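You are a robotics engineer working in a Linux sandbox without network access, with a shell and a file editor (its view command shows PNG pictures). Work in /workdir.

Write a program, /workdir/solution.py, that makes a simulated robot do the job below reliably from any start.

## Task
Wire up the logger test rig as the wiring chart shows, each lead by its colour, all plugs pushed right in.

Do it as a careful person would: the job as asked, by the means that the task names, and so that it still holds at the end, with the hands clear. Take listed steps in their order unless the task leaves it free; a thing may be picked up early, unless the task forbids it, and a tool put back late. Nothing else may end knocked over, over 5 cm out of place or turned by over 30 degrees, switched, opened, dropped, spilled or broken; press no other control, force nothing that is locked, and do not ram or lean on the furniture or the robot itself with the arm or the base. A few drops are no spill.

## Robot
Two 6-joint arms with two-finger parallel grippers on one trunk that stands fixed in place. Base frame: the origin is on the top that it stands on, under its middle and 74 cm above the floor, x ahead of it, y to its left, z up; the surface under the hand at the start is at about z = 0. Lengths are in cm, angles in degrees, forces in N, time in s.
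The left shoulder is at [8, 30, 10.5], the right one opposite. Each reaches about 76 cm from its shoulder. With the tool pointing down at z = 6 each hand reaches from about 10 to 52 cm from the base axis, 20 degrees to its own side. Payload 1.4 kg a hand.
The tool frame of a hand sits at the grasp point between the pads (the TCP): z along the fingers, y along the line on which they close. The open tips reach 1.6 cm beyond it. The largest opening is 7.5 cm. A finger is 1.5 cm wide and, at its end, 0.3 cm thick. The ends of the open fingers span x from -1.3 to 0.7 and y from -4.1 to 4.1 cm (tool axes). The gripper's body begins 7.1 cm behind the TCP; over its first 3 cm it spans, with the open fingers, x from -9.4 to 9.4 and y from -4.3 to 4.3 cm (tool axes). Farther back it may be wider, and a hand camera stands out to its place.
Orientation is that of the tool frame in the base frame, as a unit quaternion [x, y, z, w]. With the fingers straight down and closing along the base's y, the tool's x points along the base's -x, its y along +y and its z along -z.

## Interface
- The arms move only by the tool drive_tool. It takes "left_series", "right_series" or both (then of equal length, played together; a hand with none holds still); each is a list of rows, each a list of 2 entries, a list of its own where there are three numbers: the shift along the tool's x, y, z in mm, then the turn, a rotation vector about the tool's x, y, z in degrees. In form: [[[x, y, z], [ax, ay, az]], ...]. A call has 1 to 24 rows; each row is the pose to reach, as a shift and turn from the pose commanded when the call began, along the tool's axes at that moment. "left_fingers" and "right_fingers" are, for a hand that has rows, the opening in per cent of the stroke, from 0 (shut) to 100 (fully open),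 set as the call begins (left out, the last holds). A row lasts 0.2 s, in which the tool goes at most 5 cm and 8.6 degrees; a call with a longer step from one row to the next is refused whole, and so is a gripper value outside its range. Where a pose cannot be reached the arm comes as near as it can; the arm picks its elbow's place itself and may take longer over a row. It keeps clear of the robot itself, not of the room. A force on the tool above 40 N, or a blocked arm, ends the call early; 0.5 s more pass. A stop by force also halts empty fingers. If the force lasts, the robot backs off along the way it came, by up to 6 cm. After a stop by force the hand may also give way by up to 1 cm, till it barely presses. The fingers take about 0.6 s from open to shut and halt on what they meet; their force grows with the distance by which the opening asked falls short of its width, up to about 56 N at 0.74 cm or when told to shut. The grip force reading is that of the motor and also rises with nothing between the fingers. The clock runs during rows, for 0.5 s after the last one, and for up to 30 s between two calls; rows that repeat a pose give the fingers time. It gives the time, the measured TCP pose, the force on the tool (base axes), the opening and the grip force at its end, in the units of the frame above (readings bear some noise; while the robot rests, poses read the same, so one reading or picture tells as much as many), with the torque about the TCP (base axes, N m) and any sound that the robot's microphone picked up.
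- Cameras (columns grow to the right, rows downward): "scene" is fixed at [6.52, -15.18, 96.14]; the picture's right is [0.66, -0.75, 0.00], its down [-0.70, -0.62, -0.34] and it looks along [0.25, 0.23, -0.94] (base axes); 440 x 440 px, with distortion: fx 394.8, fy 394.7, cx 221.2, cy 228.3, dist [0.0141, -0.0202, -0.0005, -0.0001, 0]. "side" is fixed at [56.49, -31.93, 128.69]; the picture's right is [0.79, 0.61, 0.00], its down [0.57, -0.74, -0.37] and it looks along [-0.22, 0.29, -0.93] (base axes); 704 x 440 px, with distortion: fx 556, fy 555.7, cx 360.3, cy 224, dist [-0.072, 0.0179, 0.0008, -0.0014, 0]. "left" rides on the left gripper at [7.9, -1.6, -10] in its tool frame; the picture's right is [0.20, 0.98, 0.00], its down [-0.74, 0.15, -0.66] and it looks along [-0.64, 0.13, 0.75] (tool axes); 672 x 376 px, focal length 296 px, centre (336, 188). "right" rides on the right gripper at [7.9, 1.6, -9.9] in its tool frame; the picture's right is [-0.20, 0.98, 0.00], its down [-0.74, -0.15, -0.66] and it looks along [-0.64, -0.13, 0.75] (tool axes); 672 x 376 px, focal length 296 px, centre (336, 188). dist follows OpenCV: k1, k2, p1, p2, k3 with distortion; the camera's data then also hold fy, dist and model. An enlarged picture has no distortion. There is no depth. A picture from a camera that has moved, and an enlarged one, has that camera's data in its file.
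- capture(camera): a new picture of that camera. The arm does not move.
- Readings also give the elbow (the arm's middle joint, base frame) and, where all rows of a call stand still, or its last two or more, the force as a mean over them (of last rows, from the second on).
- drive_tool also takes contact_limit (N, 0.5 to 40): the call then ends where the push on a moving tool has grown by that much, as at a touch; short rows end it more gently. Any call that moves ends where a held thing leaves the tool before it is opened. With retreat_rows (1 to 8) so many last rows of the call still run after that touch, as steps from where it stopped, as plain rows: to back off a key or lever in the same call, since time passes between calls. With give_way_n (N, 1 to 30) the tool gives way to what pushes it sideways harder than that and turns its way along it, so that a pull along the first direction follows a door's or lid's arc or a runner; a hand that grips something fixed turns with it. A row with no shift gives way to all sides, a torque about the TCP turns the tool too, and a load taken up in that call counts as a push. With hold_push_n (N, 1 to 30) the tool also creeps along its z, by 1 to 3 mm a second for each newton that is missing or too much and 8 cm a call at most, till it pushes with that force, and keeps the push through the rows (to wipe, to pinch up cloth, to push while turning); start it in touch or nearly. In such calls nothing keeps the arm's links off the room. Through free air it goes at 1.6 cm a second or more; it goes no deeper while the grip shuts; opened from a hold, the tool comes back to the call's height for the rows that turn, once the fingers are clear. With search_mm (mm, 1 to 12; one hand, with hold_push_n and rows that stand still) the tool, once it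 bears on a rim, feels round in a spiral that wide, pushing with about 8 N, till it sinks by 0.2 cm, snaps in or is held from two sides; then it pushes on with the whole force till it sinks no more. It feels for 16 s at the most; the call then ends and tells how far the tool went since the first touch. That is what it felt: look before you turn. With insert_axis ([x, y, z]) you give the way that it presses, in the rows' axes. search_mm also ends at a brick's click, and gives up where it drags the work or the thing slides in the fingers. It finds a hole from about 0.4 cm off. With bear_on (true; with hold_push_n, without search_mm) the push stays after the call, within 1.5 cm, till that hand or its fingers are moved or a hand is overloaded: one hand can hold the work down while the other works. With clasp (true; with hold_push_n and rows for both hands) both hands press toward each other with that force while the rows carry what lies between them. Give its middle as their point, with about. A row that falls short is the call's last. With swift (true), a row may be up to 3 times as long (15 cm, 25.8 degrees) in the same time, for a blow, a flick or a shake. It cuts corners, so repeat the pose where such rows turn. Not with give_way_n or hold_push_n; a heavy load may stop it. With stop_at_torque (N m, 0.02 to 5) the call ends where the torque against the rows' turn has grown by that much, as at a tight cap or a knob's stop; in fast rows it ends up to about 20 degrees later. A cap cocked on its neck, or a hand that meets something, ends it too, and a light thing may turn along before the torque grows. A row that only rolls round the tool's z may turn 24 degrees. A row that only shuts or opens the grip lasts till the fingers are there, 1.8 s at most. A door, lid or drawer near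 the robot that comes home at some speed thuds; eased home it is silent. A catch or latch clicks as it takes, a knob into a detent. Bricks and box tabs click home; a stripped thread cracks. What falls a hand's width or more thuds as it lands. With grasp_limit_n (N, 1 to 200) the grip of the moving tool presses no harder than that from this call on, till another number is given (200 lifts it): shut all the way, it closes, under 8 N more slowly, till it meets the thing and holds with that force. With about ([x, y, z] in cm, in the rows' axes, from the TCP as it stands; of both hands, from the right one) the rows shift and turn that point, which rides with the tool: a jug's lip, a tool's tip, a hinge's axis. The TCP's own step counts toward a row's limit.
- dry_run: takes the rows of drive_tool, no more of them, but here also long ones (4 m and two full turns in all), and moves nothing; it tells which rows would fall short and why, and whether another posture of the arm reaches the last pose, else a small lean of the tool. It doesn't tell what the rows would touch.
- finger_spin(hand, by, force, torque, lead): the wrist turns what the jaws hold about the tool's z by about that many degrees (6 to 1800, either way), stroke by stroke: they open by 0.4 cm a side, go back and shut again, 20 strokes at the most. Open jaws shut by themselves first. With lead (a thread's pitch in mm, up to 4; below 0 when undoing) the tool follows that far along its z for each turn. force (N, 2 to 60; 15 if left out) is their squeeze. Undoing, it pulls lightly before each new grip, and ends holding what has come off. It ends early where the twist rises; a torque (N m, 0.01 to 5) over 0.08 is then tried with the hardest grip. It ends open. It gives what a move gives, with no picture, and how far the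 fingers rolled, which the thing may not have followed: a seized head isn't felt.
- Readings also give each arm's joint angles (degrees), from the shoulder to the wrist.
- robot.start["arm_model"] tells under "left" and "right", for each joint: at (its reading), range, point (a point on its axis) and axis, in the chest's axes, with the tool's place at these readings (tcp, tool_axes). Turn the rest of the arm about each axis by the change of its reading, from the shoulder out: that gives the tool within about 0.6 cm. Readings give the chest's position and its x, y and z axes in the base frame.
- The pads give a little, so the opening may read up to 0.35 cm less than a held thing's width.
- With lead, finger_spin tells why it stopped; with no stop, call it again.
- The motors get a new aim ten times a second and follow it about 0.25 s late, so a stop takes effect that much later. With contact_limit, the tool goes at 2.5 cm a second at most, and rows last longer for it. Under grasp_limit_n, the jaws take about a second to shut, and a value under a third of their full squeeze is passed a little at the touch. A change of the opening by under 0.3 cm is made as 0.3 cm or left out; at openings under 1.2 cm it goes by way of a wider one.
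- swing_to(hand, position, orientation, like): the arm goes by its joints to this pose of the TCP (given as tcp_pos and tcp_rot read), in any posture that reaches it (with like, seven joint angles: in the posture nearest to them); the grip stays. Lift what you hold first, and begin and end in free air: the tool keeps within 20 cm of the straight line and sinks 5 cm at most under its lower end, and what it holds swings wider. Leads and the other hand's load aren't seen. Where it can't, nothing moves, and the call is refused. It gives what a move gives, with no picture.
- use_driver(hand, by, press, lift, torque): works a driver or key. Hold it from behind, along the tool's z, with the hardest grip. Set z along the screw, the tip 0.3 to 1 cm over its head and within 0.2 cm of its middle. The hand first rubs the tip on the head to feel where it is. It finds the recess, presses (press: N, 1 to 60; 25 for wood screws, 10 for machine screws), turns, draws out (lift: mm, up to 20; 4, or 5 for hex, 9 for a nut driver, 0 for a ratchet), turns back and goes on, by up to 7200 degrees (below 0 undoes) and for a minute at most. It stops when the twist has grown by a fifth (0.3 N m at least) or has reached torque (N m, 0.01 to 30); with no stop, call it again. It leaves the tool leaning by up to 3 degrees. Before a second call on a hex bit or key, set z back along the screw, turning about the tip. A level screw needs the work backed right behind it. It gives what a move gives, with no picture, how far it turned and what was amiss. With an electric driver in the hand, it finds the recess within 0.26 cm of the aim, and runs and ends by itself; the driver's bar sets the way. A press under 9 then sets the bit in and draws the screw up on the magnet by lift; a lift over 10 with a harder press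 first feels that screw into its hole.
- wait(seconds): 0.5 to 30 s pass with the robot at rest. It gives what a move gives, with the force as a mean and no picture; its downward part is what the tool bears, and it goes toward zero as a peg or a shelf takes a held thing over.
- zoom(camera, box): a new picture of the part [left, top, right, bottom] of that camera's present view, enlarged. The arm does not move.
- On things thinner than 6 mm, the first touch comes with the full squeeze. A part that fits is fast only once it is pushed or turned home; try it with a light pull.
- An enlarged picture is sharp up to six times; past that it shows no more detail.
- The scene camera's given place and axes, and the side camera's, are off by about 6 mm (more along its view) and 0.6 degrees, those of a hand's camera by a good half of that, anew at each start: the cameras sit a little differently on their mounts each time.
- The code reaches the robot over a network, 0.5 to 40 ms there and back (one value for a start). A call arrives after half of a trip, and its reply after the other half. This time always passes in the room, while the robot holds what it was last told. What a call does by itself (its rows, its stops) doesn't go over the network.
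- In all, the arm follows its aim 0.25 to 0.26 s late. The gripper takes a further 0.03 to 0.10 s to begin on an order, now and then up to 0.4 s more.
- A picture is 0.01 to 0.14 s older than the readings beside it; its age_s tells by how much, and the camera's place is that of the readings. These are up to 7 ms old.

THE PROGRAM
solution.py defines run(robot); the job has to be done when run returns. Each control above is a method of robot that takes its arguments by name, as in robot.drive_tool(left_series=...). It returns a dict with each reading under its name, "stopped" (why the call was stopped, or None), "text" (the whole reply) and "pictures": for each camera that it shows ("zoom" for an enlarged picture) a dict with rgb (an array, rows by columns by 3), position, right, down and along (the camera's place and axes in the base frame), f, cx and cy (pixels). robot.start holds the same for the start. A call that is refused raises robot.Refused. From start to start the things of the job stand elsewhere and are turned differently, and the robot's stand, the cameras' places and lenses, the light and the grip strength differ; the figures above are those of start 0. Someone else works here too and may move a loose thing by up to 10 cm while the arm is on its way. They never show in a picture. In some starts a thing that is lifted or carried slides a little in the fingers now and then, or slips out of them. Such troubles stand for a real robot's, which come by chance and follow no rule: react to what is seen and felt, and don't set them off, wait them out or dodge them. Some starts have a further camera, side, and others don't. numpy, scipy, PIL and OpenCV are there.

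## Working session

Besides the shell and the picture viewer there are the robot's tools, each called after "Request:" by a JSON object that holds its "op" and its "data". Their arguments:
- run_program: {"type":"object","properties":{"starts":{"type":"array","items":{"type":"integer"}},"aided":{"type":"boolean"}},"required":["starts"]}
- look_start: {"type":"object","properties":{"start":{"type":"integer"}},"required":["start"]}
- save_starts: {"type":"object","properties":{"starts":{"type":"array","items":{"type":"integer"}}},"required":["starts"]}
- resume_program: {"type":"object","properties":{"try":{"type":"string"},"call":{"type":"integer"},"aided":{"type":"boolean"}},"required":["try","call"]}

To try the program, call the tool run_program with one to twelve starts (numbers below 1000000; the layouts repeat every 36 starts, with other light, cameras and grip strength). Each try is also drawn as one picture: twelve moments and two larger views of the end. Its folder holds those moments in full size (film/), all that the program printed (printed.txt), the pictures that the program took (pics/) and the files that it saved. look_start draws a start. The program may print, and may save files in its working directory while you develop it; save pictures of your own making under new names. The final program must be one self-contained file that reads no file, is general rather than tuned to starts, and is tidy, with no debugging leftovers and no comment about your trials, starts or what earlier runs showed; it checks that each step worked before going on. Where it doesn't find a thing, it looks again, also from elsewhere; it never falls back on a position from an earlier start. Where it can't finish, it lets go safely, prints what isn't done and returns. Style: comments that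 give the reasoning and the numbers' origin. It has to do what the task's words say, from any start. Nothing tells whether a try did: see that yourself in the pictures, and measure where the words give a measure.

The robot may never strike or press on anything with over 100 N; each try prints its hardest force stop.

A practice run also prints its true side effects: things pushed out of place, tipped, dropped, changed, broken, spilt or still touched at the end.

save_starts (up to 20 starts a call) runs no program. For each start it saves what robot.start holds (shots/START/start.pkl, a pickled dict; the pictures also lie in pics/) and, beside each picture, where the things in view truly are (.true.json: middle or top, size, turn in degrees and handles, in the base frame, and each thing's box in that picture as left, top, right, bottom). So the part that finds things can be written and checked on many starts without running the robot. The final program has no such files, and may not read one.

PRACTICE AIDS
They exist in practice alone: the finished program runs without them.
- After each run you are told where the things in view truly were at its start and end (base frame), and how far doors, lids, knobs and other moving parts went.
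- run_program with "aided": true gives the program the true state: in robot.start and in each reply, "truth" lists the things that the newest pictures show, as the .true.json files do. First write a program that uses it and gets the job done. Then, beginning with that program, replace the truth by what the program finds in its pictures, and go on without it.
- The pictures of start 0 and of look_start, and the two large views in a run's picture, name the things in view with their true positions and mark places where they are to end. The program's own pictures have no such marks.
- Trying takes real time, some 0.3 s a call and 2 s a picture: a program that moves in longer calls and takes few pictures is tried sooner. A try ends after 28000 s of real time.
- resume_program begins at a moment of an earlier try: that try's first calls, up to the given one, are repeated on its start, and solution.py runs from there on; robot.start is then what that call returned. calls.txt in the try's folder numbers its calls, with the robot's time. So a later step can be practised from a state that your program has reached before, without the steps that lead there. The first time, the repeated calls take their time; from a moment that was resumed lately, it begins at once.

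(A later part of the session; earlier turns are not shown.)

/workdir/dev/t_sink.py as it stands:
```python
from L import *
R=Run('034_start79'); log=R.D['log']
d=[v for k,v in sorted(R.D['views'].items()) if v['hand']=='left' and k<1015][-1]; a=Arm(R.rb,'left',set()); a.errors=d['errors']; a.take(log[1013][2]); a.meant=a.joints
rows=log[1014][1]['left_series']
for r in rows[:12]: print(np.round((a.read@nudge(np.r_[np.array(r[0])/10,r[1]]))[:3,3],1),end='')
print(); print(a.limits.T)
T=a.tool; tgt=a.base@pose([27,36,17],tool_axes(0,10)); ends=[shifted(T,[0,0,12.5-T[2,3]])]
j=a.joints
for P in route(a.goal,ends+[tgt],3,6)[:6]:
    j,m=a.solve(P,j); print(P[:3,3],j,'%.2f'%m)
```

```bash
cd /workdir/dev; cat p5_grip.py rec.py
```

```text
# ---------------------------------------------------------------------------------------------
# Ways to hold a plug
# ---------------------------------------------------------------------------------------------

OPENING = 2.6       # leaves 0.6 beside the plug, and as much beside a neighbour that lies 3 cm off
HELD_WIDTHS = 0.93, 1.3     # the fingers read 1.06 across the flats of a plug's body, 1.22 across its corners
PERCH = 1.5         # this far above a grip, the fingertips are just over the plug's top


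def grip_pose(plug, tilt=35, back=1.75, turn=0, roll=0):
    """The tool's pose with the fingertips' low corner `back` behind the front of the plug's body.

    At a tilt of 35 degrees the fingers' front edges stand nearly upright, so they stay clear of the
    rig when the plug is home. The corner goes 0.5 below the plug's axis, 0.1 above the bench.
    """
    pitch = -np.degrees(np.arcsin(plug[2, 0]))
    frame = pose(apply(plug, [-back, 0, 0]),
                 rot([0, 0, heading(plug)]) @ rot([0, pitch, 0]) @ rot([0, 0, turn]) @ rot([roll, 0, 0]))
    corner = apply(frame, [0, 0, BODY_FLAT * abs(np.sin(np.radians(roll))) - 0.5])
    axes = frame[:3, :3] @ tool_axes(0, tilt)
    return pose(corner - axes @ [FINGER_REAR, 0, FINGER[0, 0]], axes)


def on_cable(plug, bend, back):
    """The pose of a straight plug and cable that agree with a bent one at `back` behind the body's front.

    The cable leaves the cone in an arc of `bend` degrees per cm.
    """
    free = max(back - BODY_LENGTH - CONE_LENGTH, 0)
    half = pose(rotation=rot([0, 0, bend * free / 2]))
    chord = free * np.sinc(bend * free / 360)
    flat = lying(middle_of(plug), heading(plug))
    return flat @ pose([free - back, 0, 0]) @ half @ pose([-chord, 0, 0]) @ half @ pose([back, 0, 0])


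def above_bench(tool):
    """The same pose, raised if need be till the fingertips' low corner is 0.1 above the bench."""
    corners = apply(tool, [[x, y, FINGER[0, 0]] for x in (FINGER[0, 1], FINGER_REAR) for y in (-BODY_FLAT, BODY_FLAT)])
    return shifted(tool, [0, 0, max(0.1 - corners[:, 2].min(), 0)])


def pinched(held, opening):
    """A plug's pose in the tool's frame once the pads have centred it, lined it up and rolled it."""
    along = held[:3, 0] * [1, 0, 1] / np.hypot(held[0, 0], held[2, 0])
    axes = np.c_[along, [0, 1, 0], np.cross(along, [0, 1, 0])] @ rot([30 * (opening < 1.14), 0, 0])
    return pose(middle_of(held) * [1, 0, 1], axes) @ pose([BODY_LENGTH / 2, 0, 0])


def tool_for(held, plug, roll=0):
    """The tool's pose that lays a held plug along a pose's x axis; the hand is rolled by `roll`."""
    across = held[1, :3]
    return plug @ pose(rotation=rot([roll - np.degrees(np.arctan2(across[2], across[1])), 0, 0])) @ inv(held)


@functools.cache
def hand_points(opening):
    """Points on the fingers, on the gripper's body and on the camera, in the tool's frame."""
    depth, front, thickness = FINGER[::-1].T
    points = [[x, side * (opening / 2 + y), z] for z in np.linspace(depth[0], depth[-1], 20)
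              for x in np.linspace(np.interp(z, depth, front), FINGER_REAR, 7)
              for y in (0, np.interp(z, depth, thickness)) for side in (1, -1)]
    points += itertools.product(np.linspace(-9.4, FINGER_REAR, 7), (-4.3, 0, 4.3), (-7.1, -10))
    points += itertools.product((6.5, 9.4), (-3.5, 3.5), (-9, -11))
    return np.array(points)


def rig_distance(points):
    outside = np.maximum(RIG_BOX[0] - points, points - RIG_BOX[1])
    outside[:, 2] = points[:, 2] - RIG_BOX[1, 2]
    return outside.max(axis=1)


def clearance(tools, opening, filled=()):
    """Least distance of the hand, in any of these poses, to the rig, the plugs in it and the bench.

    The fingertips are meant to come down to the bench, and do not count there.
    """
    local = hand_points(opening)
    points = np.vstack([apply(tool, local) for tool in tools])
    least = min(rig_distance(points).min(), points[np.tile(local[:, 2] < -1, len(tools)), 2].min() - 0.5)
    for socket in filled:
        offsets = points - mouth(socket)
        offsets[:, 0] -= np.clip(offsets[:, 0], -BODY_LENGTH - CONE_LENGTH + BODY_FLAT, 0)
        least = min(least, np.linalg.norm(offsets, axis=1).min() - BODY_FLAT)
    return least


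def keeps_off_rig(tools, points):
    """Whether points that ride with the tool stay clear of the rig's base plate, or at least come no nearer."""
    gaps = [rig_distance(apply(tool, points)).min() for tool in tools]
    return min(gaps) > min(0.8, gaps[0] - 0.1)


def socket_roll(arm, held, socket):
    """The least roll of the hand about the pin with which the arm reaches a socket; else None."""
    rolls = (roll for roll in (0, -12, 12, -24, 24)
             if all(arm.reaches(tool_for(held, in_socket(socket, depth), roll)) for depth in (2.5, -2)))
    return next(rolls, None)


def serves(arm, socket):
    """Whether an arm reaches a socket with a plug in the usual grip."""
    return socket_roll(arm, inv(grip_pose(pose())), socket) is not None


class Grip(collections.namedtuple('Grip', 'kind cost tilt back turn roll opening')):
    def on(self, plug, bend=0):
        if self.kind == 'cable':
            plug = on_cable(plug, bend, self.back)
        return above_bench(grip_pose(plug, self.tilt, self.back, self.turn, self.roll))


def grips(kind, cost, tilts, backs, turns, rolls, openings):
    """All mixes of these values; each comes with its drawback, in cm of pushing a cable aside.

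    A turned hand has to open wider. Between close neighbours it opens less, and has to aim better.
    """
    turns, rolls = ({side * angle: drawback for angle, drawback in angles.items() for side in (1, -1)}
                    for angles in (turns, rolls))
    mixes = itertools.product(*(choices.items() for choices in (tilts, backs, turns, rolls, openings)))
    return [Grip(kind, cost + sum(drawbacks), tilt, back, turn, roll, opening + 2 * abs(np.sin(np.radians(turn))))
            for (tilt, back, turn, roll, opening), drawbacks in (zip(*mix) for mix in mixes)]


# With the first kind a plug can go straight into its socket. The others only serve to move it to a
# better place: by its body from other sides, or by its cable where it lies under other things.
GRIPS = (grips('plugging', 0, {35: 0, 42: 0.1}, {1.8: 0, 2.1: 0.1}, {0: 0, 15: 0.25},
               {0: 0, 8: 0.1, 16: 0.3}, {OPENING: 0, 2.05: 0.15})
         + grips('body', 1.5, {20: 0, 35: 0, 0: 0.1}, {1.2: 0, 2.2: 0}, {0: 0, 20: 0.1, 180: 0.4},
                 {0: 0, 14: 0.1, 28: 0.3}, {OPENING: 0, 2.05: 0.15})
         + grips('cable', 1.6, {20: 0, 35: 0, 0: 0.1}, {4: 0, 5: 0.1, 6.2: 0.2, 7.5: 0.4}, {0: 0, 22: 0.1, 45: 0.3},
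                 {0: 0, 12: 0.1, 24: 0.3}, {2.05: 0, 1.4: 0.15}))


class Clutter:
    """The leads round a loose plug, and how much they are in the hand's way.

    They are stiff, and cling to the fingers, so one that is brushed may be dragged down onto the plug.
    """

    def __init__(self, views, plug, colour, filled):
        points, colours = cable_points(views, plug)
        # The plug's own cable is traced as the arc that keeps closest to low points of its colour.
        low = (colours == colour) & (points[:, 2] < plug[2, 3] + 1)
        arcs = {bend: np.array([apply(on_cable(plug, bend, back), [-back, 0, 0])[:2] for back in np.arange(2, 9, 0.25)])
                for bend in range(-20, 21, 2)}
        tree = KDTree(points[low, :2])
        self.bend = min(arcs, key=lambda bend: np.minimum(tree.query(arcs[bend])[0], 0.7).mean() + 0.002 * abs(bend))
        own = low & (KDTree(arcs[self.bend]).query(points[:, :2])[0] < 0.9)
        x, y, _ = apply(inv(plug), points).T
        self.covered = np.sum((x < -BODY_LENGTH) & (np.abs(y) < 1) & (points[:, 2] > 0.5) & (colours != colour)) > 3
        # Close to the rig the views tell nothing, but there the leads run straight out of their plugs.
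        stubs = [mouth(socket) - [back, 0, 0] for socket in filled for back in np.arange(3.4, 5, 0.1)]
        self.points = np.vstack([points[~own], *stubs, np.full((4, 3), 99.0)])
        # Nothing gives way low down, nor just behind a plug in its socket.
        self.weights = np.maximum(np.interp(self.points[:, 2], [0.5, 2, 4], [4, 2, 1]),
                                  np.interp(self.points[:, 0], [-6.5, -4], [1, 3]))
        self.tree, self.filled = KDTree(self.points), filled

    def depths(self, tool, opening):
        """How deep each point reaches into the fingers and the gap between them: from any side, and from theirs."""
        x, y, z = apply(inv(tool), self.points).T
        depth, front, thickness = FINGER[::-1].T
        sideways = opening / 2 + np.interp(z, depth, thickness) - np.abs(y)
        inside = np.min([sideways, x - np.interp(z, depth, front), FINGER_REAR - x, depth[-1] - z], axis=0)
        return inside + CABLE_RADIUS, np.sign(y) * (sideways + CABLE_RADIUS)

    def intrusion(self, tool, opening):
        """How much the leads are in the fingers' way. Three stray points do not count."""
        return max(np.partition(self.depths(tool, opening)[0] * self.weights, -4)[-4], 0)

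    def part(self, tools, opening):
        """Follows the fingers through some poses as they push the leads aside.

        A hand that left toward a lead that leans on it would take that lead along.
        """
        for tool in tools:
            inside, sideways = self.depths(tool, opening)
            self.points = self.points + np.outer(sideways * (inside > 0), tool[:3, 1])

    def nearness(self, points):
        """By how much the nearest lead comes within 1.2 cm of some points."""
        return max(1.2 - self.tree.query(points, [4])[0].min(), 0)

    def way_out(self, arm, tool, opening, leading, drags=((0, 0),)):
        """The poses of the way up from a pose that brushes least; None if there is none.

        `leading` are the points, in the tool's frame, that must not catch a lead. The way may begin with
        a drag along the bench (back, aside). It rises 7.5 cm, which takes the fingertips over all leads.
        """
        ahead = np.cross(tool[:3, 1], [0, 0, 1])
        across, options = np.cross([0, 0, 1], ahead), []
        for (back, aside), lean, drift in itertools.product(drags, (0.6, 0, 1.1), (0, 0.45, -0.45)):
            drag, rise = aside * across - back * ahead, drift * across - lean * ahead + [0, 0, 1]
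            way = [shifted(tool, drag + rise * up) for up in np.linspace(0, 7.5, 11)]
            cost = (0.5 * max(self.intrusion(T, opening) for T in [shifted(tool, drag / 2), *way[:8:2]])
                    + 2 * self.nearness(np.vstack([apply(T, leading) for T in way[1:]]))
                    + 0.05 * (back + 2 * abs(aside) + abs(lean - 0.6) + abs(drift)))
            if self.covered and opening:        # the lead across the plug's cable is lifted too, and is taut at 11 cm
                cost += 0.4 * max(np.hypot(way[-1][0, 3] + BODY_LENGTH + CONE_LENGTH, way[-1][2, 3] - SOCKET_Z) - 11, 0)
            options.append((cost, way))
        for cost, way in sorted(options, key=lambda option: option[0]):
            if (clearance(way, opening, self.filled) > 0.1 and keeps_off_rig([tool, *way], leading)
                    and arm.reaches(way[0]) and arm.reaches(way[-1])):
                note('way', self.covered, float(cost), way[0][:3, 3] - tool[:3, 3], (way[-1][:3, 3] - way[0][:3, 3]) / 7.5)
                return way
        return None


# ---------------------------------------------------------------------------------------------
# Which plug next
# ---------------------------------------------------------------------------------------------

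# How a lead runs back from a socket, as (x, share of the way toward its other end): in an arch, or
# in a tight loop if its plugs have changed sides. Both were traced in pictures.
ARCH = np.array([(0, 0), (-5.5, 0.01), (-8, 0.09), (-11, 0.26), (-14, 0.4), (-15.3, 0.5)])
LOOP = np.array([(0, 0), (-5, 0.02), (-6.5, 0.16), (-8, 0.38), (-9, 0.56), (-11, 0.62), (-12.5, 0.5)])

Site = collections.namedtuple('Site', 'colour x y yaw')         # a loose plug
Leg = collections.namedtuple('Leg', 'socket end looped')        # half a lead; its other end is at y = end


@functools.lru_cache(100000)
def hindrance(site, leg):
    """How much a leg is in the way of the fingers, which take up 3.3 cm to either side at its height.

    At the rig's foot it counts thrice, since it cannot be pushed aside there.
    """
    shape, y = LOOP if leg.looped else ARCH, SOCKETS[leg.socket]
    corners = shape[:, 0] + 1j * (y + shape[:, 1] * (leg.end - y))
    line = np.interp(np.linspace(0, len(shape) - 1, 40), np.arange(len(shape)), corners)
    fingers = site.x + 1j * site.y - np.exp(1j * np.radians(site.yaw)) * np.array([0, 1.5, 3, 4.5])
    return max(3.3 - np.abs(fingers[:, None] - line).min(), 0) ** 2 * np.interp(site.x, [-5, -2], [0.5, 1.5])


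def outcomes(sites, legs):
    """Each plug that could go in next, as (trouble to expect, its site, its socket, the sites and legs after it)."""
    filled = {leg.socket for leg in legs}
    for site in sites:
        partners = [other for other in sites if other.colour == site.colour and other != site]
        for socket in set(CHART[site.colour]) - filled:
            y, other_y = SOCKETS[socket], SOCKETS[OTHER_END[socket]]
            cost, left = sum(hindrance(site, leg) for leg in legs), sites - {site, *partners}
            cost += cost ** 2 / 8       # one plug that is shut in is worse than several that are hard to get
            if partners:
                # The other plug stays and turns outward till the two are 17 cm apart; then it is dragged.
                # If they end under 7 cm apart, it comes along toward the rig instead.
                # It should not be pushed or passed over, nor be left on the wrong side of this one, and few
                # leads should hang half wired at a time.
                _, x, end, _ = partners[0]
                side = np.sign(end - site.y)
                spread = side * (end - y)
                cost += (0.3 * max(spread - 17, 0) + max(2.5 - spread, 0) + 2 * (side * (other_y - y) < 0)
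                         + 0.4 * sum(OTHER_END[other] not in filled for other in filled))
                end, yaw = y + side * np.clip(spread, -17, 17), side * np.clip(4 * (spread - 4) - 3 * (site.x + 4), 0, 70)
                x = min(x - site.x * np.interp(spread, [3, 8], [0.7, 0.08]), max(x, -1.4))
                yield cost, site, socket, (left | {Site(site.colour, x, end, yaw)}, legs | {Leg(socket, end, False)})
            else:
                looped = (site.y - other_y) * (y - other_y) < 0
                others = {leg for leg in legs if leg.socket != OTHER_END[socket]}
                wired = {Leg(socket, other_y, looped), Leg(OTHER_END[socket], y, looped)}
                yield cost, site, socket, (left, frozenset(others | wired))


def next_move(sites, legs):
    """For each lead the best plug and socket to go on with: [(site, socket)], the best lead first.

    Leads that are in cover loose plugs, so the order matters. A beam search plays the rest through.
    """
    def outlook(item):
        (sites, legs), cost = item
        return cost + sum(hindrance(site, leg) for site in sites for leg in legs)

    totals = []
    for cost, site, socket, state in outcomes(frozenset(sites), frozenset(legs)):
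        beam = {state: cost}
        for _ in range(len(sites) - 1):
            grown = {}
            for state, paid in beam.items():
                for cost, _, _, after in outcomes(*state):
                    grown[after] = min(paid + cost, grown.get(after, np.inf))
            beam = dict(sorted(grown.items(), key=outlook)[:12])
        totals.append((min(beam.values()), site, socket))
    return [(site, socket) for _, site, socket in sorted(totals)]


# ---- development only: records every call
np.set_printoptions(precision=2,suppress=True,linewidth=170)
_NOTES=[]; _LINES=[]
def note(*a,view=None,plug=None):
    n=len(_REC.log); _LINES.append('%d '%n+' '.join('%.2f'%x if isinstance(x,float) else str(x) for x in a))
    open('notes.txt','a').write(_LINES[-1]+'\n')
    for v in ([] if view is None else view if isinstance(view,list) else [view]): _NOTES.append((v.n,a[0],v.T,plug))
class _Rec:
    def __init__(s, robot):
        s._r, s.start, s.Refused, s.log, s.views = robot, robot.start, robot.Refused, [], []
    def __getattr__(s, name):
        def call(**kw):
            try:
                r = getattr(s._r, name)(**kw)
            except s.Refused as e:
                s.log.append((name, kw, 'refused: %s' % e)); raise
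            q=dict(r); q['pictures']={c:dict(p,rgb=cv2.imencode('.png',np.ascontiguousarray(p['rgb']))[1]) for c,p in r.get('pictures',{}).items()}
            s.log.append((name, kw, q))
            return r
        return call
_run = run
_VS={}; _vinit=View.__init__
def _v(self,picture,arm):
    _vinit(self,picture,arm); self.n=len(_REC.log); _VS[len(_REC.log)]=dict(T=self.T,hand=arm.name,wood=arm.wood,errors=arm.errors,lash=arm.lash,joints=arm.joints,opening=arm.opening,filled=set(arm.filled))
View.__init__=_v
def run(robot):
    import pickle, traceback
    rec = _Rec(robot)
    globals()['_REC'] = rec
    try:
        _run(rec)
    except Exception:
        print(traceback.format_exc()[-900:])
    finally:
        import resource; note('memory',resource.getrusage(resource.RUSAGE_SELF).ru_maxrss//1000,'cpu',resource.getrusage(resource.RUSAGE_SELF).ru_utime)
        pickle.dump(dict(start=robot.start, log=rec.log, notes=_NOTES, views=_VS), open('log.pkl', 'wb'))
        open('notes.txt','w').write('\n'.join(_LINES)+'\n')
```

```bash
cd /workdir/dev; cat p4_see.py
```

```text
# ---------------------------------------------------------------------------------------------
# Seeing leads and plugs
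# ---------------------------------------------------------------------------------------------

# A plug's frame: x along the pin, origin in the front face of its six-sided body, which lies on a
# flat at roll 0. Behind the body a cone narrows to the cable.
BODY_LENGTH, BODY_CORNER, BODY_FLAT = 2.55, 0.693, 0.6
CONE_LENGTH, CONE_WIDE, CONE_NARROW = 0.89, 0.40, 0.28
PIN_LENGTH, PIN_RADIUS, CABLE_RADIUS = 1.35, 0.17, 0.2
SEATED = 1.27       # depth of the pin's tip when the plug's body meets the socket

# A finger in the tool's frame, from its tip to its root, as (z, x of its front edge, thickness).
# Its pad is flat and its rear edge straight. Measured in pictures from the other hand's camera.
FINGER = np.array([[1.57, -0.45, 0.3], [0, -1.9, 0.65], [-2, -3.7, 1.1], [-4, -5.9, 1.9],
                   [-5.3, -9.4, 2.5], [-8, -9.4, 2.8]])
FINGER_REAR = 0.75

# Each paint as a stretch in the plane of log(red / green) and log(blue / green), from its glossy to
# its matt look. The bench's wood is the origin, which takes out the camera's colour cast.
PAINTS = {'wood': ((0.0, 0.05), (0.05, -0.15)), 'grey': ((-0.06, 0.24), (-0.28, 0.38)),
          'red': ((0.35, 0.27), (1.4, 0.0)), 'orange': ((0.24, -0.1), (0.62, -1.4)),
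          'yellow': ((-0.06, -0.45), (0.0, -2.0)), 'green': ((-0.6, -0.05), (-1.4, -0.5)),
          'blue': ((-0.5, 0.68), (-1.0, 1.2))}


def bench_points(view, height, step=1):
    """Where the rays through the picture's pixels meet a level plane."""
    rows, columns = view.rgb.shape[:2]
    rays = view.rays(np.stack(np.meshgrid(np.arange(0, columns, step), np.arange(0, rows, step)), axis=-1))
    return view.T[:3, 3] + rays * ((height - view.T[2, 3]) / np.minimum(rays[..., 2:], -1e-3))


def outline(view, shapes, margin=0):
    """Mask of convex shapes, each given by points in the rig's frame, grown by `margin` pixels."""
    mask = np.zeros(view.rgb.shape[:2], np.uint8)
    for points in shapes:
        hull = cv2.convexHull(np.clip(view.project(points), -1e5, 1e5).astype(np.float32))
        cv2.fillConvexPoly(mask, np.round(hull * 16).astype(np.int32), 1, shift=4)
    return cv2.dilate(mask, np.ones((2 * margin + 1,) * 2)) > 0


def finger_shapes(tool, opening):
    """Both fingers as convex pieces."""
    cuts = [[[x, y + opening / 2, z] for x in (front, FINGER_REAR) for y in (0, thickness)]
            for z, front, thickness in FINGER]
    return [apply(tool, np.array(a + b) * [1, side, 1]) for a, b in zip(cuts, cuts[1:]) for side in (1, -1)]


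def behind_fingers(view, points):
    """Whether a finger is in the way from the camera to each point."""
    camera = view.arm.camera_on_tool
    local = apply(camera @ inv(view.T), points)
    rays = camera[:3, 3] - local
    x, y, z = (local[:, None] + rays[:, None] * np.arange(0.005, 0.6, 0.005)[:, None]).transpose(2, 0, 1)
    depth, front, thickness = FINGER[::-1].T
    within = (z < depth[-1]) & (x < FINGER_REAR) & (x > np.interp(z, depth, front))
    beside = np.abs(y) - view.opening / 2
    return (within & (beside > 0) & (beside < np.interp(z, depth, thickness))).any(axis=1)


def blind(view):
    """The part of a picture in which the hand, the rig or a plug in it hides the bench."""
    shapes = finger_shapes(view.T @ inv(view.arm.camera_on_tool), view.opening)
    # The rig goes in as short lengths, since parts of it may lie behind the camera.
    (front, right, _), (back, left, top) = RIG_BOX + [[-0.5, -0.5, 0], [0, 0.5, 0]]
    cuts = np.linspace(right, left, 15)
    lengths = [np.array(list(itertools.product((front, back), ends, (0, top)))) for ends in zip(cuts, cuts[1:])]
    lengths += [shape for socket in view.filled for shape in plug_shapes(in_socket(socket))[:2]]
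    shapes += [corners for corners in lengths if apply(inv(view.T), corners)[:, 2].min() > 0.5]
    return outline(view, shapes, int(view.f / 130))


def wood_colour(view):
    """Mean look of the bench before the rig, or None if the picture shows too little of it."""
    points = bench_points(view, 0, 4)
    bare = (np.abs(points[..., :2] - [-13, 5]) < [13, 33]).all(axis=-1) & ~blind(view)[::4, ::4]
    return np.median(view.rgb[::4, ::4][bare], axis=0) if bare.mean() > 0.1 else None


def paint_shares(rgb, wood):
    """For each lead's colour, and for the wood, how surely each pixel shows it (0 to 1)."""
    logs = np.log(cv2.GaussianBlur(rgb.astype(np.float32), (0, 0), 0.7) / np.float32(wood) + 0.03)
    chroma = (logs[..., 0] - logs[..., 1]) + 1j * (logs[..., 2] - logs[..., 1])
    weights = {}
    for name, (glossy, matt) in PAINTS.items():
        glossy, run = complex(*glossy), complex(*matt) - complex(*glossy)
        distance = np.abs(chroma - glossy - run * np.clip(((chroma - glossy) / run).real, 0, 1))
        weights[name] = np.exp(-distance / 0.04)
    # Below a third of the wood's brightness, a weak tint is grain or stray light on something black.
    light = logs.mean(axis=-1)
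    weights['grey'] += np.exp(-np.maximum(light + 1.25, 0) / 0.06 - np.maximum(np.abs(chroma) - 0.35, 0) / 0.04)
    total = sum(weights.values()) + 1e-30
    shares = {name: weight / total for name, weight in weights.items()}
    grey = shares.pop('grey')
    # White in the shade and black in a gleam are both about as bright as the wood.
    shares['white'] = grey * np.clip((light + 0.65) / 0.3, 0, 1)
    shares['black'] = grey * np.clip((0.35 - light) / 0.3, 0, 1)
    return shares


def plug_shapes(T, cable=1.0):
    """A plug's body, its cone, the start of its cable and its pin, as convex pieces."""
    angles = np.radians(np.arange(6) * 60)
    ring = np.c_[np.zeros(6), np.cos(angles), np.sin(angles)]
    end = BODY_LENGTH + CONE_LENGTH
    pieces = [((0, BODY_CORNER), (BODY_LENGTH, BODY_CORNER)), ((BODY_LENGTH, CONE_WIDE), (end, CONE_NARROW)),
              ((end, CABLE_RADIUS), (end + cable, CABLE_RADIUS)), ((0, PIN_RADIUS), (-PIN_LENGTH, PIN_RADIUS))]
    return [apply(T, np.vstack([ring * radius - [back, 0, 0] for back, radius in piece])) for piece in pieces]


def lying(middle, yaw):
    """Pose of a plug that lies flat on the bench."""
    return pose([middle[0], middle[1], BODY_FLAT], rot([0, 0, yaw])) @ pose([BODY_LENGTH / 2, 0, 0])


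def mouth(socket):
    return np.array([0, SOCKETS[socket], SOCKET_Z])


def in_socket(socket, depth=SEATED):
    """Pose of a plug with the tip of its pin this deep in a socket."""
    return pose(mouth(socket) + [depth - PIN_LENGTH, 0, 0])


def middle_of(plug):
    return apply(plug, [-BODY_LENGTH / 2, 0, 0])


def apart(plug, other):
    return np.linalg.norm(middle_of(plug) - middle_of(other))


def times_at(plug, others):
    """How many of some poses are this plug's, to within its own width."""
    return sum(apart(plug, other) < 1.2 for other in others)


def match_outline(view, share, guesses, reach):
    """Slides the outline of each guessed plug over the picture, `reach` cm at most.

    The score is the share of the colour inside the outline less that in a band round it.
    Gives the best score, its guess, and the shift in pixels.
    """
    middle = middle_of(guesses[0])
    scale = view.f / apply(inv(view.T), middle)[2] / 12        # pixels to a cell; a cell is 1/12 cm
    half, slide = 42, int(reach * 12)
    centre = view.project(middle)
    warp = np.c_[scale * np.eye(2), centre - scale * (half + slide)]
    smooth = cv2.GaussianBlur(share, (0, 0), scale / 2) if scale > 1.5 else share
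    patch = cv2.warpAffine(smooth, warp, (2 * (half + slide) + 1,) * 2, flags=cv2.INTER_LINEAR | cv2.WARP_INVERSE_MAP)
    best = (-1, None, None)
    for guess in guesses:
        body, tail = np.zeros((2, 2 * half + 1, 2 * half + 1), np.uint8)
        for mask, points in zip((body, tail, tail), plug_shapes(guess)):
            hull = cv2.convexHull(((view.project(points) - centre) / scale + half).astype(np.float32))
            cv2.fillConvexPoly(mask, np.round(hull * 16).astype(np.int32), 1, shift=4)
        inside = body | tail
        band = cv2.dilate(body, np.ones((9, 9))) & ~cv2.dilate(inside, np.ones((3, 3))) & 1
        tail &= ~body
        pattern = 0.8 * body / max(body.sum(), 1) + 0.2 * tail / max(tail.sum(), 1) - band / max(band.sum(), 1)
        _, score, _, at = cv2.minMaxLoc(cv2.matchTemplate(patch, pattern.astype(np.float32), cv2.TM_CCORR))
        if score > best[0]:
            best = (score, guess, (np.array(at) - slide) * scale)
    return best


def thickness_of(mask):
    return cv2.distanceTransform(mask.astype(np.uint8), cv2.DIST_L2, 5)


def spot_plugs(view, colours, least=0.55):
    """Plugs of these colours that lie on the bench: [(score, colour, pose)], the best first."""
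    points = bench_points(view, BODY_FLAT)
    per_cm = view.f / apply(inv(view.T), points)[..., 2]
    distance = np.linalg.norm(points - view.T[:3, 3], axis=-1)
    # Left out: far or grazing parts of the view, and whatever is over 4 cm wide, like circuit boards.
    bulky = thickness_of((view.shares['wood'] < 0.5) & ~view.blind) > 2 * per_cm
    usable = (distance < min(50, 3 * view.T[2, 3])) & (thickness_of(~bulky) > 2.5 * per_cm)
    if {'black', 'white'} & set(colours):
        rivals = sorted({*colours, 'black', 'white'})       # a black plug gleams, so these two compete
    else:
        rivals = colours
    found = []
    for colour in rivals:
        share = np.where(view.blind, 0, view.shares[colour]).astype(np.float32)
        thickness = usable * thickness_of(share > 0.5) / per_cm     # a plug is thrice as thick as a cable
        for _ in range(8):
            at = np.unravel_index(thickness.argmax(), thickness.shape)
            if thickness[at] < 0.3:
                break
            seed, yaws = points[at], np.arange(-180, 180, 15)
            for reach in (1.2, 0.4):
                thickness[(np.abs(points[..., 0] - seed[0]) < 1) & (np.abs(points[..., 1] - seed[1]) < 1)] = 0
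                score, guess, shift = match_outline(view, share, [lying(seed, yaw) for yaw in yaws], reach)
                ray = view.rays(view.project(seed) + shift)
                seed = view.T[:3, 3] + ray * (BODY_FLAT - view.T[2, 3]) / ray[2]
                yaws = heading(guess) + np.arange(-9, 10, 3)
                if score < least - 0.15:
                    break
            if score > least:
                found.append((score, colour, lying(seed, heading(guess))))
    found.sort(key=lambda item: -item[0])
    return [item for k, item in enumerate(found)
            if item[1] in colours and all(apart(item[2], other[2]) > 1.1 for other in found[:k])]


def plug_edges(camera):
    """Points on a plug's edges that face a camera (given in the plug's frame), and the edges' directions."""
    angles = np.radians(np.arange(7) * 60)
    front = np.c_[np.zeros(7), np.cos(angles), np.sin(angles)] * BODY_CORNER
    rear = front - [BODY_LENGTH, 0, 0]
    normals = (front[:-1] + front[1:]) / 2
    facing = ((camera - normals) * normals).sum(axis=1) > 0.4
    edges = []
    for k in range(6):
        if facing[k] or facing[k - 1]:
            edges.append((front[k], rear[k], 10))
        if facing[k] or camera[0] > 0:
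            edges.append((front[k], front[k + 1], 5))
        if facing[k] or camera[0] < -BODY_LENGTH:
            edges.append((rear[k], rear[k + 1], 5))
    across = np.cross([1, 0, 0], camera)
    across /= np.linalg.norm(across)
    for side in (across, -across):
        edges.append((side * CONE_WIDE - [BODY_LENGTH, 0, 0], side * CONE_NARROW - [BODY_LENGTH + CONE_LENGTH, 0, 0], 5))
        edges.append((side * PIN_RADIUS + [0.3, 0, 0], side * PIN_RADIUS + [PIN_LENGTH - PIN_RADIUS, 0, 0], 4))
    points = np.vstack([a + np.outer((np.arange(n) + 1) / (n + 1), b - a) for a, b, n in edges])
    directions = np.vstack([np.tile((b - a) / np.linalg.norm(b - a), (n, 1)) for a, b, n in edges])
    # The plug hides a point if the ray from it to the camera passes through cable, cone or body.
    rays = (camera - points) / np.linalg.norm(camera - points, axis=1, keepdims=True)
    way = points[:, None] + rays[:, None] * np.arange(0.15, 3, 0.1)[:, None]
    radius = np.interp(-way[..., 0] - BODY_LENGTH, [-BODY_LENGTH, 0, 0.01, CONE_LENGTH, CONE_LENGTH + 0.01],
                       [0.58, 0.58, CONE_WIDE - 0.04, CONE_NARROW - 0.04, CABLE_RADIUS], left=0)
    seen = (np.hypot(way[..., 1], way[..., 2]) > radius).all(axis=1)
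    return points[seen], directions[seen]


def edge_profiles(view, points, directions, reach):
    """How sharply the picture changes across each expected edge, up to `reach` pixels to either side.

    Gives the offsets in pixels, the sharpness at each, and the edges' normals in the picture.
    """
    pixels = view.project(points)
    along = view.project(points + 0.01 * directions) - pixels
    along /= np.linalg.norm(along, axis=1, keepdims=True) + 1e-9
    normals = along @ [[0, 1], [-1, 0]]
    offsets = np.arange(-reach - 0.5, reach + 1, 0.5)
    grid = (pixels[:, None, None] + offsets[:, None, None] * normals[:, None, None]
            + np.linspace(-1, 1, 5)[:, None] * view.f / 400 * along[:, None, None]).astype(np.float32)
    lines = cv2.remap(view.tones, grid.reshape(len(points), -1, 2), None, cv2.INTER_LINEAR,
                      borderMode=cv2.BORDER_REPLICATE).reshape(*grid.shape[:3], 3).mean(axis=2)
    return offsets[1:-1], np.linalg.norm(lines[:, 2:] - lines[:, :-2], axis=-1), normals


def pull_of_edges(offsets, sharpness, expected, spread):
    """Where each edge lies, taken as the sharpness near where it is expected, and how strong it is there."""
    peaks = np.maximum(sharpness - ndimage.uniform_filter1d(sharpness, 15, axis=1), 0)
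    peaks = np.minimum(peaks.max(axis=1, keepdims=True), 0.25) * peaks / (peaks.max(axis=1, keepdims=True) + 1e-6)
    weights = np.sqrt(peaks + 1e-9) * (peaks > 0.02) * np.exp(-0.5 * ((offsets - expected[:, None]) / spread) ** 2)
    total = weights.sum(axis=1) + 1e-9
    return weights @ offsets / total, total


def edge_terms(view, plug, axes, width):
    """For the edges of a plug that a view shows: how they move with the plug, and their profiles."""
    points, directions = plug_edges(apply(inv(plug), view.T[:3, 3]))
    points, directions = apply(plug, points), directions @ plug[:3, :3].T
    seen = view.inside(view.project(points), 3) & ~behind_fingers(view, points)
    if seen.sum() < 20:
        return None
    points, directions = points[seen], directions[seen]
    offsets, sharpness, normals = edge_profiles(view, points, directions, 3 * width + 4)
    motions = np.concatenate([np.broadcast_to(axes, (len(points), 3, 3)),
                              np.radians(np.cross(axes, points[:, None] - middle_of(plug)))], axis=1)
    return np.einsum('np,npk,njk->nj', normals, view.slopes(points), motions), offsets, sharpness, width


def fit_plug(views, guess, spread, start=0.15):
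    """Draws a plug's model onto the edges in some pictures.

    `spread` is the doubt in the guess, as shifts (cm) and turns (degrees) about the plug's middle;
    edges pull from `start` cm off at first. Gives the pose, and how well the edges agree (0 to 1).
    """
    middle = pose([-BODY_LENGTH / 2, 0, 0])
    prior, change, plug = np.diag(np.asarray(spread, float) ** -2), np.zeros(6), guess
    firsts = [max(start * view.f / np.linalg.norm(guess[:3, 3] - view.T[:3, 3]), 1.5) for view in views]
    for widths in np.geomspace(firsts, 1.2, 5):
        terms = [edge_terms(view, plug, guess[:3, :3].T, width) for view, width in zip(views, widths)]
        if not any(terms):
            return guess, 0.0
        step = np.zeros(6)
        for _ in range(6):
            H, g, strengths = prior, -prior @ change, []
            for J, offsets, sharpness, width in filter(None, terms):
                found, strength = pull_of_edges(offsets, sharpness, J @ step, width)
                weighted = J.T * strength / (strength + 0.3) / width ** 2
                H, g, strengths = H + weighted @ J, g + weighted @ found, np.r_[strengths, strength]
            step = np.linalg.solve(H, g)
        change = change + step
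        plug = guess @ middle @ nudge(change) @ inv(middle)
    return plug, float(np.mean(np.minimum(strengths / 1.5, 1)))


def best_fit(views, guesses, spread):
    """Fits a plug from one guess after the other, till the edges agree as they do only for the truth."""
    best = guesses[0], 0.0
    for guess in guesses:
        best = max(best, fit_plug(views, guess, spread), key=lambda fit: fit[1])
        if best[1] > 0.85:
            break
    return best


def sample(view, image, points):
    """An image's values where a view shows these points; 0 outside it."""
    pixels = view.project(points).astype(np.float32)
    return cv2.remap(image.astype(np.float32), pixels.reshape(1, -1, 2), None, cv2.INTER_LINEAR).reshape(pixels.shape[:-1])


def colour_share(view, colour, plug, backs=(0.2, BODY_LENGTH - 0.2), radius=0.4):
    """The share of a colour on what a view shows of a plug's body, or of another stretch of its axis."""
    across = np.cross(plug[:3, 0], view.T[:3, 3] - plug[:3, 3])
    axis = apply(plug, np.outer(np.linspace(*backs, 8), [-1, 0, 0]))
    points = np.vstack([axis + across / np.linalg.norm(across) * aside for aside in (-radius, 0, radius)])
    points = points[~behind_fingers(view, points)]
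    return float(sample(view, view.shares[colour], points).mean()) if len(points) else 0.0


def cable_share(view, colour, plug):
    """The same behind the plug's cone. The cable tells a plug from a spacer or a part of a circuit board."""
    return colour_share(view, colour, plug, (3.4, 4.6), 0.08)


def surroundings(view, plug):
    """The share of bare wood in a band 1 cm wide round a plug."""
    per_cm = view.f / np.linalg.norm(plug[:3, 3] - view.T[:3, 3])
    near, far = (outline(view, plug_shapes(plug), int(margin * per_cm)) for margin in (0.25, 1.0))
    band = far & ~near & ~view.blind
    return view.shares['wood'][band].mean() if band.any() else 0.0


def lying_plugs(view, colour):
    """What may be loose plugs of one colour: [(merit, pose)]. One in full view has a merit over 1.2."""
    found = []
    for score, _, guess in spot_plugs(view, [colour], 0.42):
        plug, edges = fit_plug([view], guess, [0.3, 0.3, 0.03, 10, 1, 6])
        if view.inside(view.project(apply(plug, [[-3.5, 0, 0], [0.5, 0, 0]]))).all():
            merit = 0.5 * score + 0.7 * edges + 0.2 * surroundings(view, plug) + 0.25 * cable_share(view, colour, plug)
            found.append((merit, plug))
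    return found


def distinct(sightings):
    """The best sighting of each plug, the best first."""
    ranked = sorted(sightings, key=lambda sighting: -sighting[0])
    return [(merit, plug) for k, (merit, plug) in enumerate(ranked)
            if all(apart(plug, other) > 1.1 for _, other in ranked[:k])]


def locate(views, colour, near):
    """The pose of the plug that several views show near a guess, and how well its edges agree.

    It may rest on a cable, so each sighting is tried at several heights along its ray.
    """
    fits = []
    for view in views:
        seen = [plug for _, _, plug in spot_plugs(view, [colour], 0.4) if apart(plug, near) < 2.5]
        if not seen:
            continue
        flat, camera = min(seen, key=lambda plug: apart(plug, near)), view.T[:3, 3]
        fits.append(fit_plug(views, flat, [0.3, 0.3, 0.03, 10, 1, 6]))
        if fits[-1][1] > 0.8:
            break
        ray = (camera - middle_of(flat)) / (camera[2] - BODY_FLAT)
        raised = [pose(middle_of(flat) + ray * height, rot([0, 0, heading(flat) + turn]) @ rot([0, pitch, 0]))
                  @ pose([BODY_LENGTH / 2, 0, 0]) for height in np.arange(0.2, 5, 0.3)
                  for pitch in (-30, -15, 0, 15, 30, 45) for turn in (-12, 0, 12)]
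        raised.sort(key=lambda plug: -sum(colour_share(other, colour, plug) for other in views))
        plug, edges = best_fit(views, raised[:6], [0.3, 0.3, 0.3, 30, 10, 8])
        fits.append((plug, edges - 0.05))       # with more freedom anything fits a little better
    return max(fits, key=lambda fit: fit[1], default=(near, 0.0))


def cable_points(views, plug):
    """Points on the leads round a loose plug, and the colour of each.

    A point counts if two views show the same colour there and none shows bare bench. The plug itself
    is left out; it hides what lies before and behind it, as the hand and the rig do.
    """
    level = np.arange(-11, 11, 0.2)
    points = np.stack(np.meshgrid(level, level, np.arange(0.2, 7.5, 0.2)), -1).reshape(-1, 3) + middle_of(plug) * [1, 1, 0]
    votes = np.zeros((len(points), len(CHART)), np.int8)
    for view in views:
        per_cm = view.f / np.linalg.norm(plug[:3, 3] - view.T[:3, 3])
        known = ~view.blind & ~outline(view, plug_shapes(plug, 0), int(0.15 * per_cm))
        bare = known & (thickness_of(view.shares['wood'] > 0.4) > 0.1 * per_cm)
        labels = np.select([bare, known & (view.shares['wood'] < 0.4)],
                           [-2, np.argmax([view.shares[colour] for colour in CHART], axis=0)], -1)
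        pixels = np.round(view.project(points)).astype(int)
        seen = np.full(len(points), -1)
        inside = view.inside(pixels)
        seen[inside] = labels[pixels[inside, 1], pixels[inside, 0]]
        votes += seen[:, None] == np.arange(len(CHART))
        points, votes = points[seen > -2], votes[seen > -2]
    solid = votes.max(axis=1) > 1
    return points[solid], np.array(list(CHART))[votes[solid].argmax(axis=1)]
```

```bash
cd /workdir/dev; cat p3_rig.py; python3 t_sink.py
```

```text
# ---------------------------------------------------------------------------------------------
# Finding the rig, and the arms' errors with it
# ---------------------------------------------------------------------------------------------

FRONT_SCALE = 16        # px per cm at which the rig's front is searched


def ring_pattern(levels, radius, blur):
    """A round pattern whose brightness is given as (out to this radius, level) pairs."""
    half = int(radius * FRONT_SCALE)
    fine = (np.arange(-4 * half - 2, 4 * half + 2) + 0.5) / (4 * FRONT_SCALE)
    distance = np.hypot(*np.meshgrid(fine, fine))
    pattern = np.select([distance < reach for reach, _ in levels], [level for _, level in levels])
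    pattern = cv2.resize(pattern.astype(np.float32), (2 * half + 1,) * 2, interpolation=cv2.INTER_AREA)
    return cv2.GaussianBlur(pattern, (0, 0), blur * FRONT_SCALE)


def socket_pattern(on_white, blur, size=1.0):
    """A black disc of radius 0.78 with a bright rim, and a bright ring round the 0.22 hole."""
    levels = [(0.22, 0.1), (0.30, 0.6), (0.78, 0.0), (0.87, 0.8), (9, 0.9 if on_white else 0.2)]
    return ring_pattern([(reach * size, level) for reach, level in levels], 1.15 * size, blur)


def front_picture(view, origin, height):
    """Grey picture of an upright plane 90 cm wide from its top left corner, and a pixel's place."""
    across, down = np.array([0, -1, 0]) / FRONT_SCALE, np.array([0, 0, -1]) / FRONT_SCALE
    grey = cv2.cvtColor(view.rgb, cv2.COLOR_RGB2GRAY).astype(np.float32)
    # Smoothed to the search's own scale, so that thin rings do not fall between its pixels.
    nearest = abs(origin[0] - view.T[0, 3]) + 3
    grey = cv2.GaussianBlur(grey, (0, 0), max(0.3, 0.4 * view.f / nearest / FRONT_SCALE))
    flat = view.flatten(grey, origin, across, down, (90 * FRONT_SCALE, int(height * FRONT_SCALE)))
    return flat, lambda column, row: origin + column * across + row * down


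def peak(scores, row, column):
    """Place of a maximum to a fraction of a pixel, from a parabola through its neighbours."""
    def vertex(a, b, c):
        return 0.5 * (a - c) / min(a - 2 * b + c, -1e-6)
    return column + vertex(*scores[row, column - 1:column + 2]), row + vertex(*scores[row - 1:row + 2, column])


def socket_candidates(view):
    """Pixels that look like sockets on an upright front somewhere ahead of the robot."""
    # Any plane will do: a wrong one only changes the sockets' size.
    flat, place = front_picture(view, np.array([view.T[0, 3] + 25, view.T[1, 3] + 45, 16]), 26)
    best = np.zeros(flat.shape, np.float32)
    for size, on_white in itertools.product((0.65, 0.75, 0.87, 1.0, 1.15, 1.32, 1.52), (False, True)):
        pattern = socket_pattern(on_white, 0.06, size)
        half = len(pattern) // 2
        scores = cv2.matchTemplate(flat, pattern, cv2.TM_CCOEFF_NORMED)
        best = np.maximum(best, np.pad(scores, half))
    dark = cv2.erode(flat, np.ones((13, 13))) < 0.45 * np.median(view.rgb)     # not the wood's grain
    rows, columns = np.nonzero((best == ndimage.maximum_filter(best, 21)) & (best > 0.6) & dark)
    pixels = view.project(np.array([place(c, r) for r, c in zip(rows, columns)]).reshape(-1, 3))
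    return pixels[view.inside(pixels, 5)]


def match_row(view):
    """Names the sockets in a picture by their uneven spacing; gives [(index, pixel)].

    Rays through sockets, cut at the sockets' height, give the row as seen from above, but for a
    distortion that comes of the camera's unknown error. So the row is grown from two neighbours,
    each further socket being expected from the last few.
    """
    pixels = socket_candidates(view)
    rays = view.rays(pixels)
    pixels, rays = pixels[rays[:, 2] < -0.1], rays[rays[:, 2] < -0.1]
    spots = (view.T[:3, 3] + rays * ((SOCKET_Z - view.T[2, 3]) / rays[:, 2:])) @ [1, 1j, 0]
    row = LANDMARKS[:len(SOCKETS), 1]
    guesses = []
    for a, b in itertools.permutations(range(len(spots)), 2):
        span = (spots[a] - spots[b]) / 3.4j
        if not 0.7 < abs(span) < 1.4 or abs(np.angle(span, deg=True)) > 25:
            continue
        for first in np.flatnonzero(np.diff(row) > -4):
            hits = {first: a, first + 1: b}
            for index in sorted(set(range(len(row))) - set(hits), key=lambda i: abs(i - first - 0.5)):
                near, *_, far = sorted(hits, key=lambda i: abs(i - index))[:3]
                share = (row[index] - row[near]) / (row[near] - row[far])
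                gaps = np.abs(spots[hits[near]] + share * (spots[hits[near]] - spots[hits[far]]) - spots)
                if gaps.min() < min(0.2 + 0.05 * abs(row[index] - row[near]), 0.7):
                    hits[index] = gaps.argmin()
            guesses.append(set(hits.items()))
    best = max(guesses, key=len, default=set())
    rival = max((len(guess) for guess in guesses if not guess & best), default=0)
    return [(index, pixels[k]) for index, k in best] if len(best) >= max(8, rival + 2) else []


def find_landmarks(view, within):
    """Sockets and screws no farther than `within` from where they are expected: [(index, pixel)]."""
    top = SOCKET_Z + 3.5
    flat, place = front_picture(view, np.array([0, 45, top]), top + 2)
    found = []
    for index, mark in enumerate(LANDMARKS):
        ray = mark - view.T[:3, 3]
        distance = np.linalg.norm(ray)
        if ray[0] / distance < 0.45 or not view.inside(view.project(mark), 1.2 * view.f / distance):
            continue
        blur = max(0.04, 0.6 * distance / view.f)       # the lens spreads a point over about a pixel
        if index < len(SOCKETS):
            if list(SOCKETS)[index] in view.filled:
                continue
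            pattern, least = socket_pattern(index < 2, blur), 0.72
        else:
            pattern, least = ring_pattern([(0.24, 1.0), (9, 0.0)], 0.45, blur), 0.8
        half = len(pattern) // 2
        reach = half + int(within * FRONT_SCALE) + 1
        column, row = round((45 - mark[1]) * FRONT_SCALE), round((top - mark[2]) * FRONT_SCALE)
        scores = cv2.matchTemplate(flat[row - reach:row + reach + 1, column - reach:column + reach + 1],
                                   pattern, cv2.TM_CCOEFF_NORMED)
        r, c = np.unravel_index(scores.argmax(), scores.shape)
        if scores[r, c] > least and 0 < min(r, c) and max(r, c) < len(scores) - 1:
            c, r = peak(scores, r, c)
            found.append((index, view.project(place(column - reach + half + c, row - reach + half + r))))
    return found


class Calibration:
    """Fits one arm's errors, and with them its place before the rig, to all landmarks it has seen."""
    # Each picture is off a little on its own (degrees at each joint): play, and the readings' rounding.
    PLAY = np.array([0.08, 0.03, 0.03, 0.06, 0.06, 0.06])

    def __init__(self, arm):
        self.arm = arm
        self.sightings = []

    def linearise(self, view, found):
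        """Pixel residuals of a view's landmarks, and their slopes by the arm's errors."""
        arm = self.arm
        view.T, base = arm.camera_of(view), arm.base
        marks = LANDMARKS[[index for index, _ in found]]
        _, axes, points = arm.chain(arm.true_joints(view.joints, view.lash))

        def turns(axes, points):
            return np.radians(np.cross(axes[None], marks[:, None] - points))

        def shifts(axes):
            return np.broadcast_to(axes, (len(marks), 3, 3))

        joints = turns(axes @ base[:3, :3].T, apply(base, points))
        camera = view.T[:3, :3].T
        motions = np.concatenate([shifts(np.eye(3)), turns(np.eye(3), base[:3, 3]), joints,
                                  joints[:, 1:4] * arm.gravity(view.joints)[:, None],
                                  shifts(camera), turns(camera, view.T[:3, 3])], axis=1)
        slopes = -view.slopes(marks) @ motions.transpose(0, 2, 1)
        return (view.project(marks) - [pixel for _, pixel in found]).ravel(), slopes.reshape(2 * len(marks), -1)

    def weights(self, view, residuals, slopes, noise):
        """Inverse covariance of a view's residuals: pixel noise plus play, outliers counting less."""
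        play = slopes[:, Arm.OFFSETS] * self.PLAY
        spread = np.full(len(residuals), noise * np.sqrt(view.f / 296))
        for _ in range(3):
            W = np.linalg.inv(np.diag(spread ** 2) + play @ play.T)
            own = np.linalg.norm((spread ** 2 * (W @ residuals)).reshape(-1, 2), axis=1).repeat(2)
            spread = np.maximum(spread, own / 1.5)
        return W

    def fit(self, sightings, noises):
        """One Gauss-Newton step for each pixel noise given: a large one first keeps the steps tame."""
        arm = self.arm
        for noise in noises:
            H = np.diag(Arm.SPREAD ** -2.0)
            g = H @ (arm.errors - Arm.USUAL)
            for view, found in sightings:
                residuals, slopes = self.linearise(view, found)
                weighted = slopes.T @ self.weights(view, residuals, slopes, noise)
                H, g = H + weighted @ slopes, g + weighted @ residuals
            arm.errors = arm.errors - np.linalg.solve(H, g)

    def place(self, view, found):
        """Sets the view's pose, with the share of its residuals that is the play's."""
        arm = self.arm
        residuals, slopes = self.linearise(view, found)
        weights = self.weights(view, residuals, slopes, 0.15)
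        view.play = -self.PLAY ** 2 * (slopes[:, Arm.OFFSETS].T @ weights @ residuals)
        joints = arm.true_joints(view.joints, view.lash)
        view.T = arm.base @ arm.chain(joints + view.play)[0] @ inv(arm.base @ arm.chain(joints)[0]) @ view.T

    def add(self, view, within):
        """Takes in a view's landmarks, if it shows any. The first view needs no guess of the rig's place."""
        if not self.sightings:
            row = match_row(view)
            if not row:
                return False
            self.fit([(view, row)], (100, 100, 100, 2, 2, 2))
            view.T, within = self.arm.camera_of(view), 0.8
        found = find_landmarks(view, within)
        if len(found) < (3 if len(self.sightings) < 6 else 1):
            return False
        kept = copy.copy(view)
        kept.rgb = None     # only its geometry is needed from here on
        self.sightings.append((kept, found))
        self.fit(self.sightings, (3, 0.15, 0.15) if len(self.sightings) < 8 else (0.15,))
        self.place(view, found)
        return True
[ 41.5 -10.7  11.8][40.5 -9.3  7.7][39.5 -7.8  3.6][38.5 -6.4 -0.5][37.4 -4.9 -4.6][36.4 -3.4 -8.7][ 35.4  -2.  -12.8][ 34.4  -0.5 -16.9][ 33.4   0.9 -21. ][ 32.4   2.4 -25.1][ 31.4   3.8 -29.2][ 31.8   4.4 -29.2]
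[[-146.8  -86.8    3.2  -86.8    3.2 -116.8]
 [ 171.8  116.8  173.8   86.8  176.8  116.8]]
[ -5.01 -23.05  12.5 ] [ 54.63  63.54   8.09  85.84 119.18  53.18] 0.50
[ -5.85 -20.28  12.77] [ 53.39 116.8    3.2   86.8  118.29  54.12] 46.92
[ -6.68 -17.5   13.03] [ 51.88 116.8    3.2   86.8  117.09  52.86] 46.41
[ -7.52 -14.73  13.3 ] [ 50.11 116.8    3.2   86.8  115.54  51.39] 46.05
[ -8.35 -11.95  13.57] [ 48.15 116.8    3.2   86.8  113.93  49.73] 45.82
[-9.19 -9.18 13.84] [ 45.97 116.8    3.2   86.8  112.31  47.82] 45.70
```

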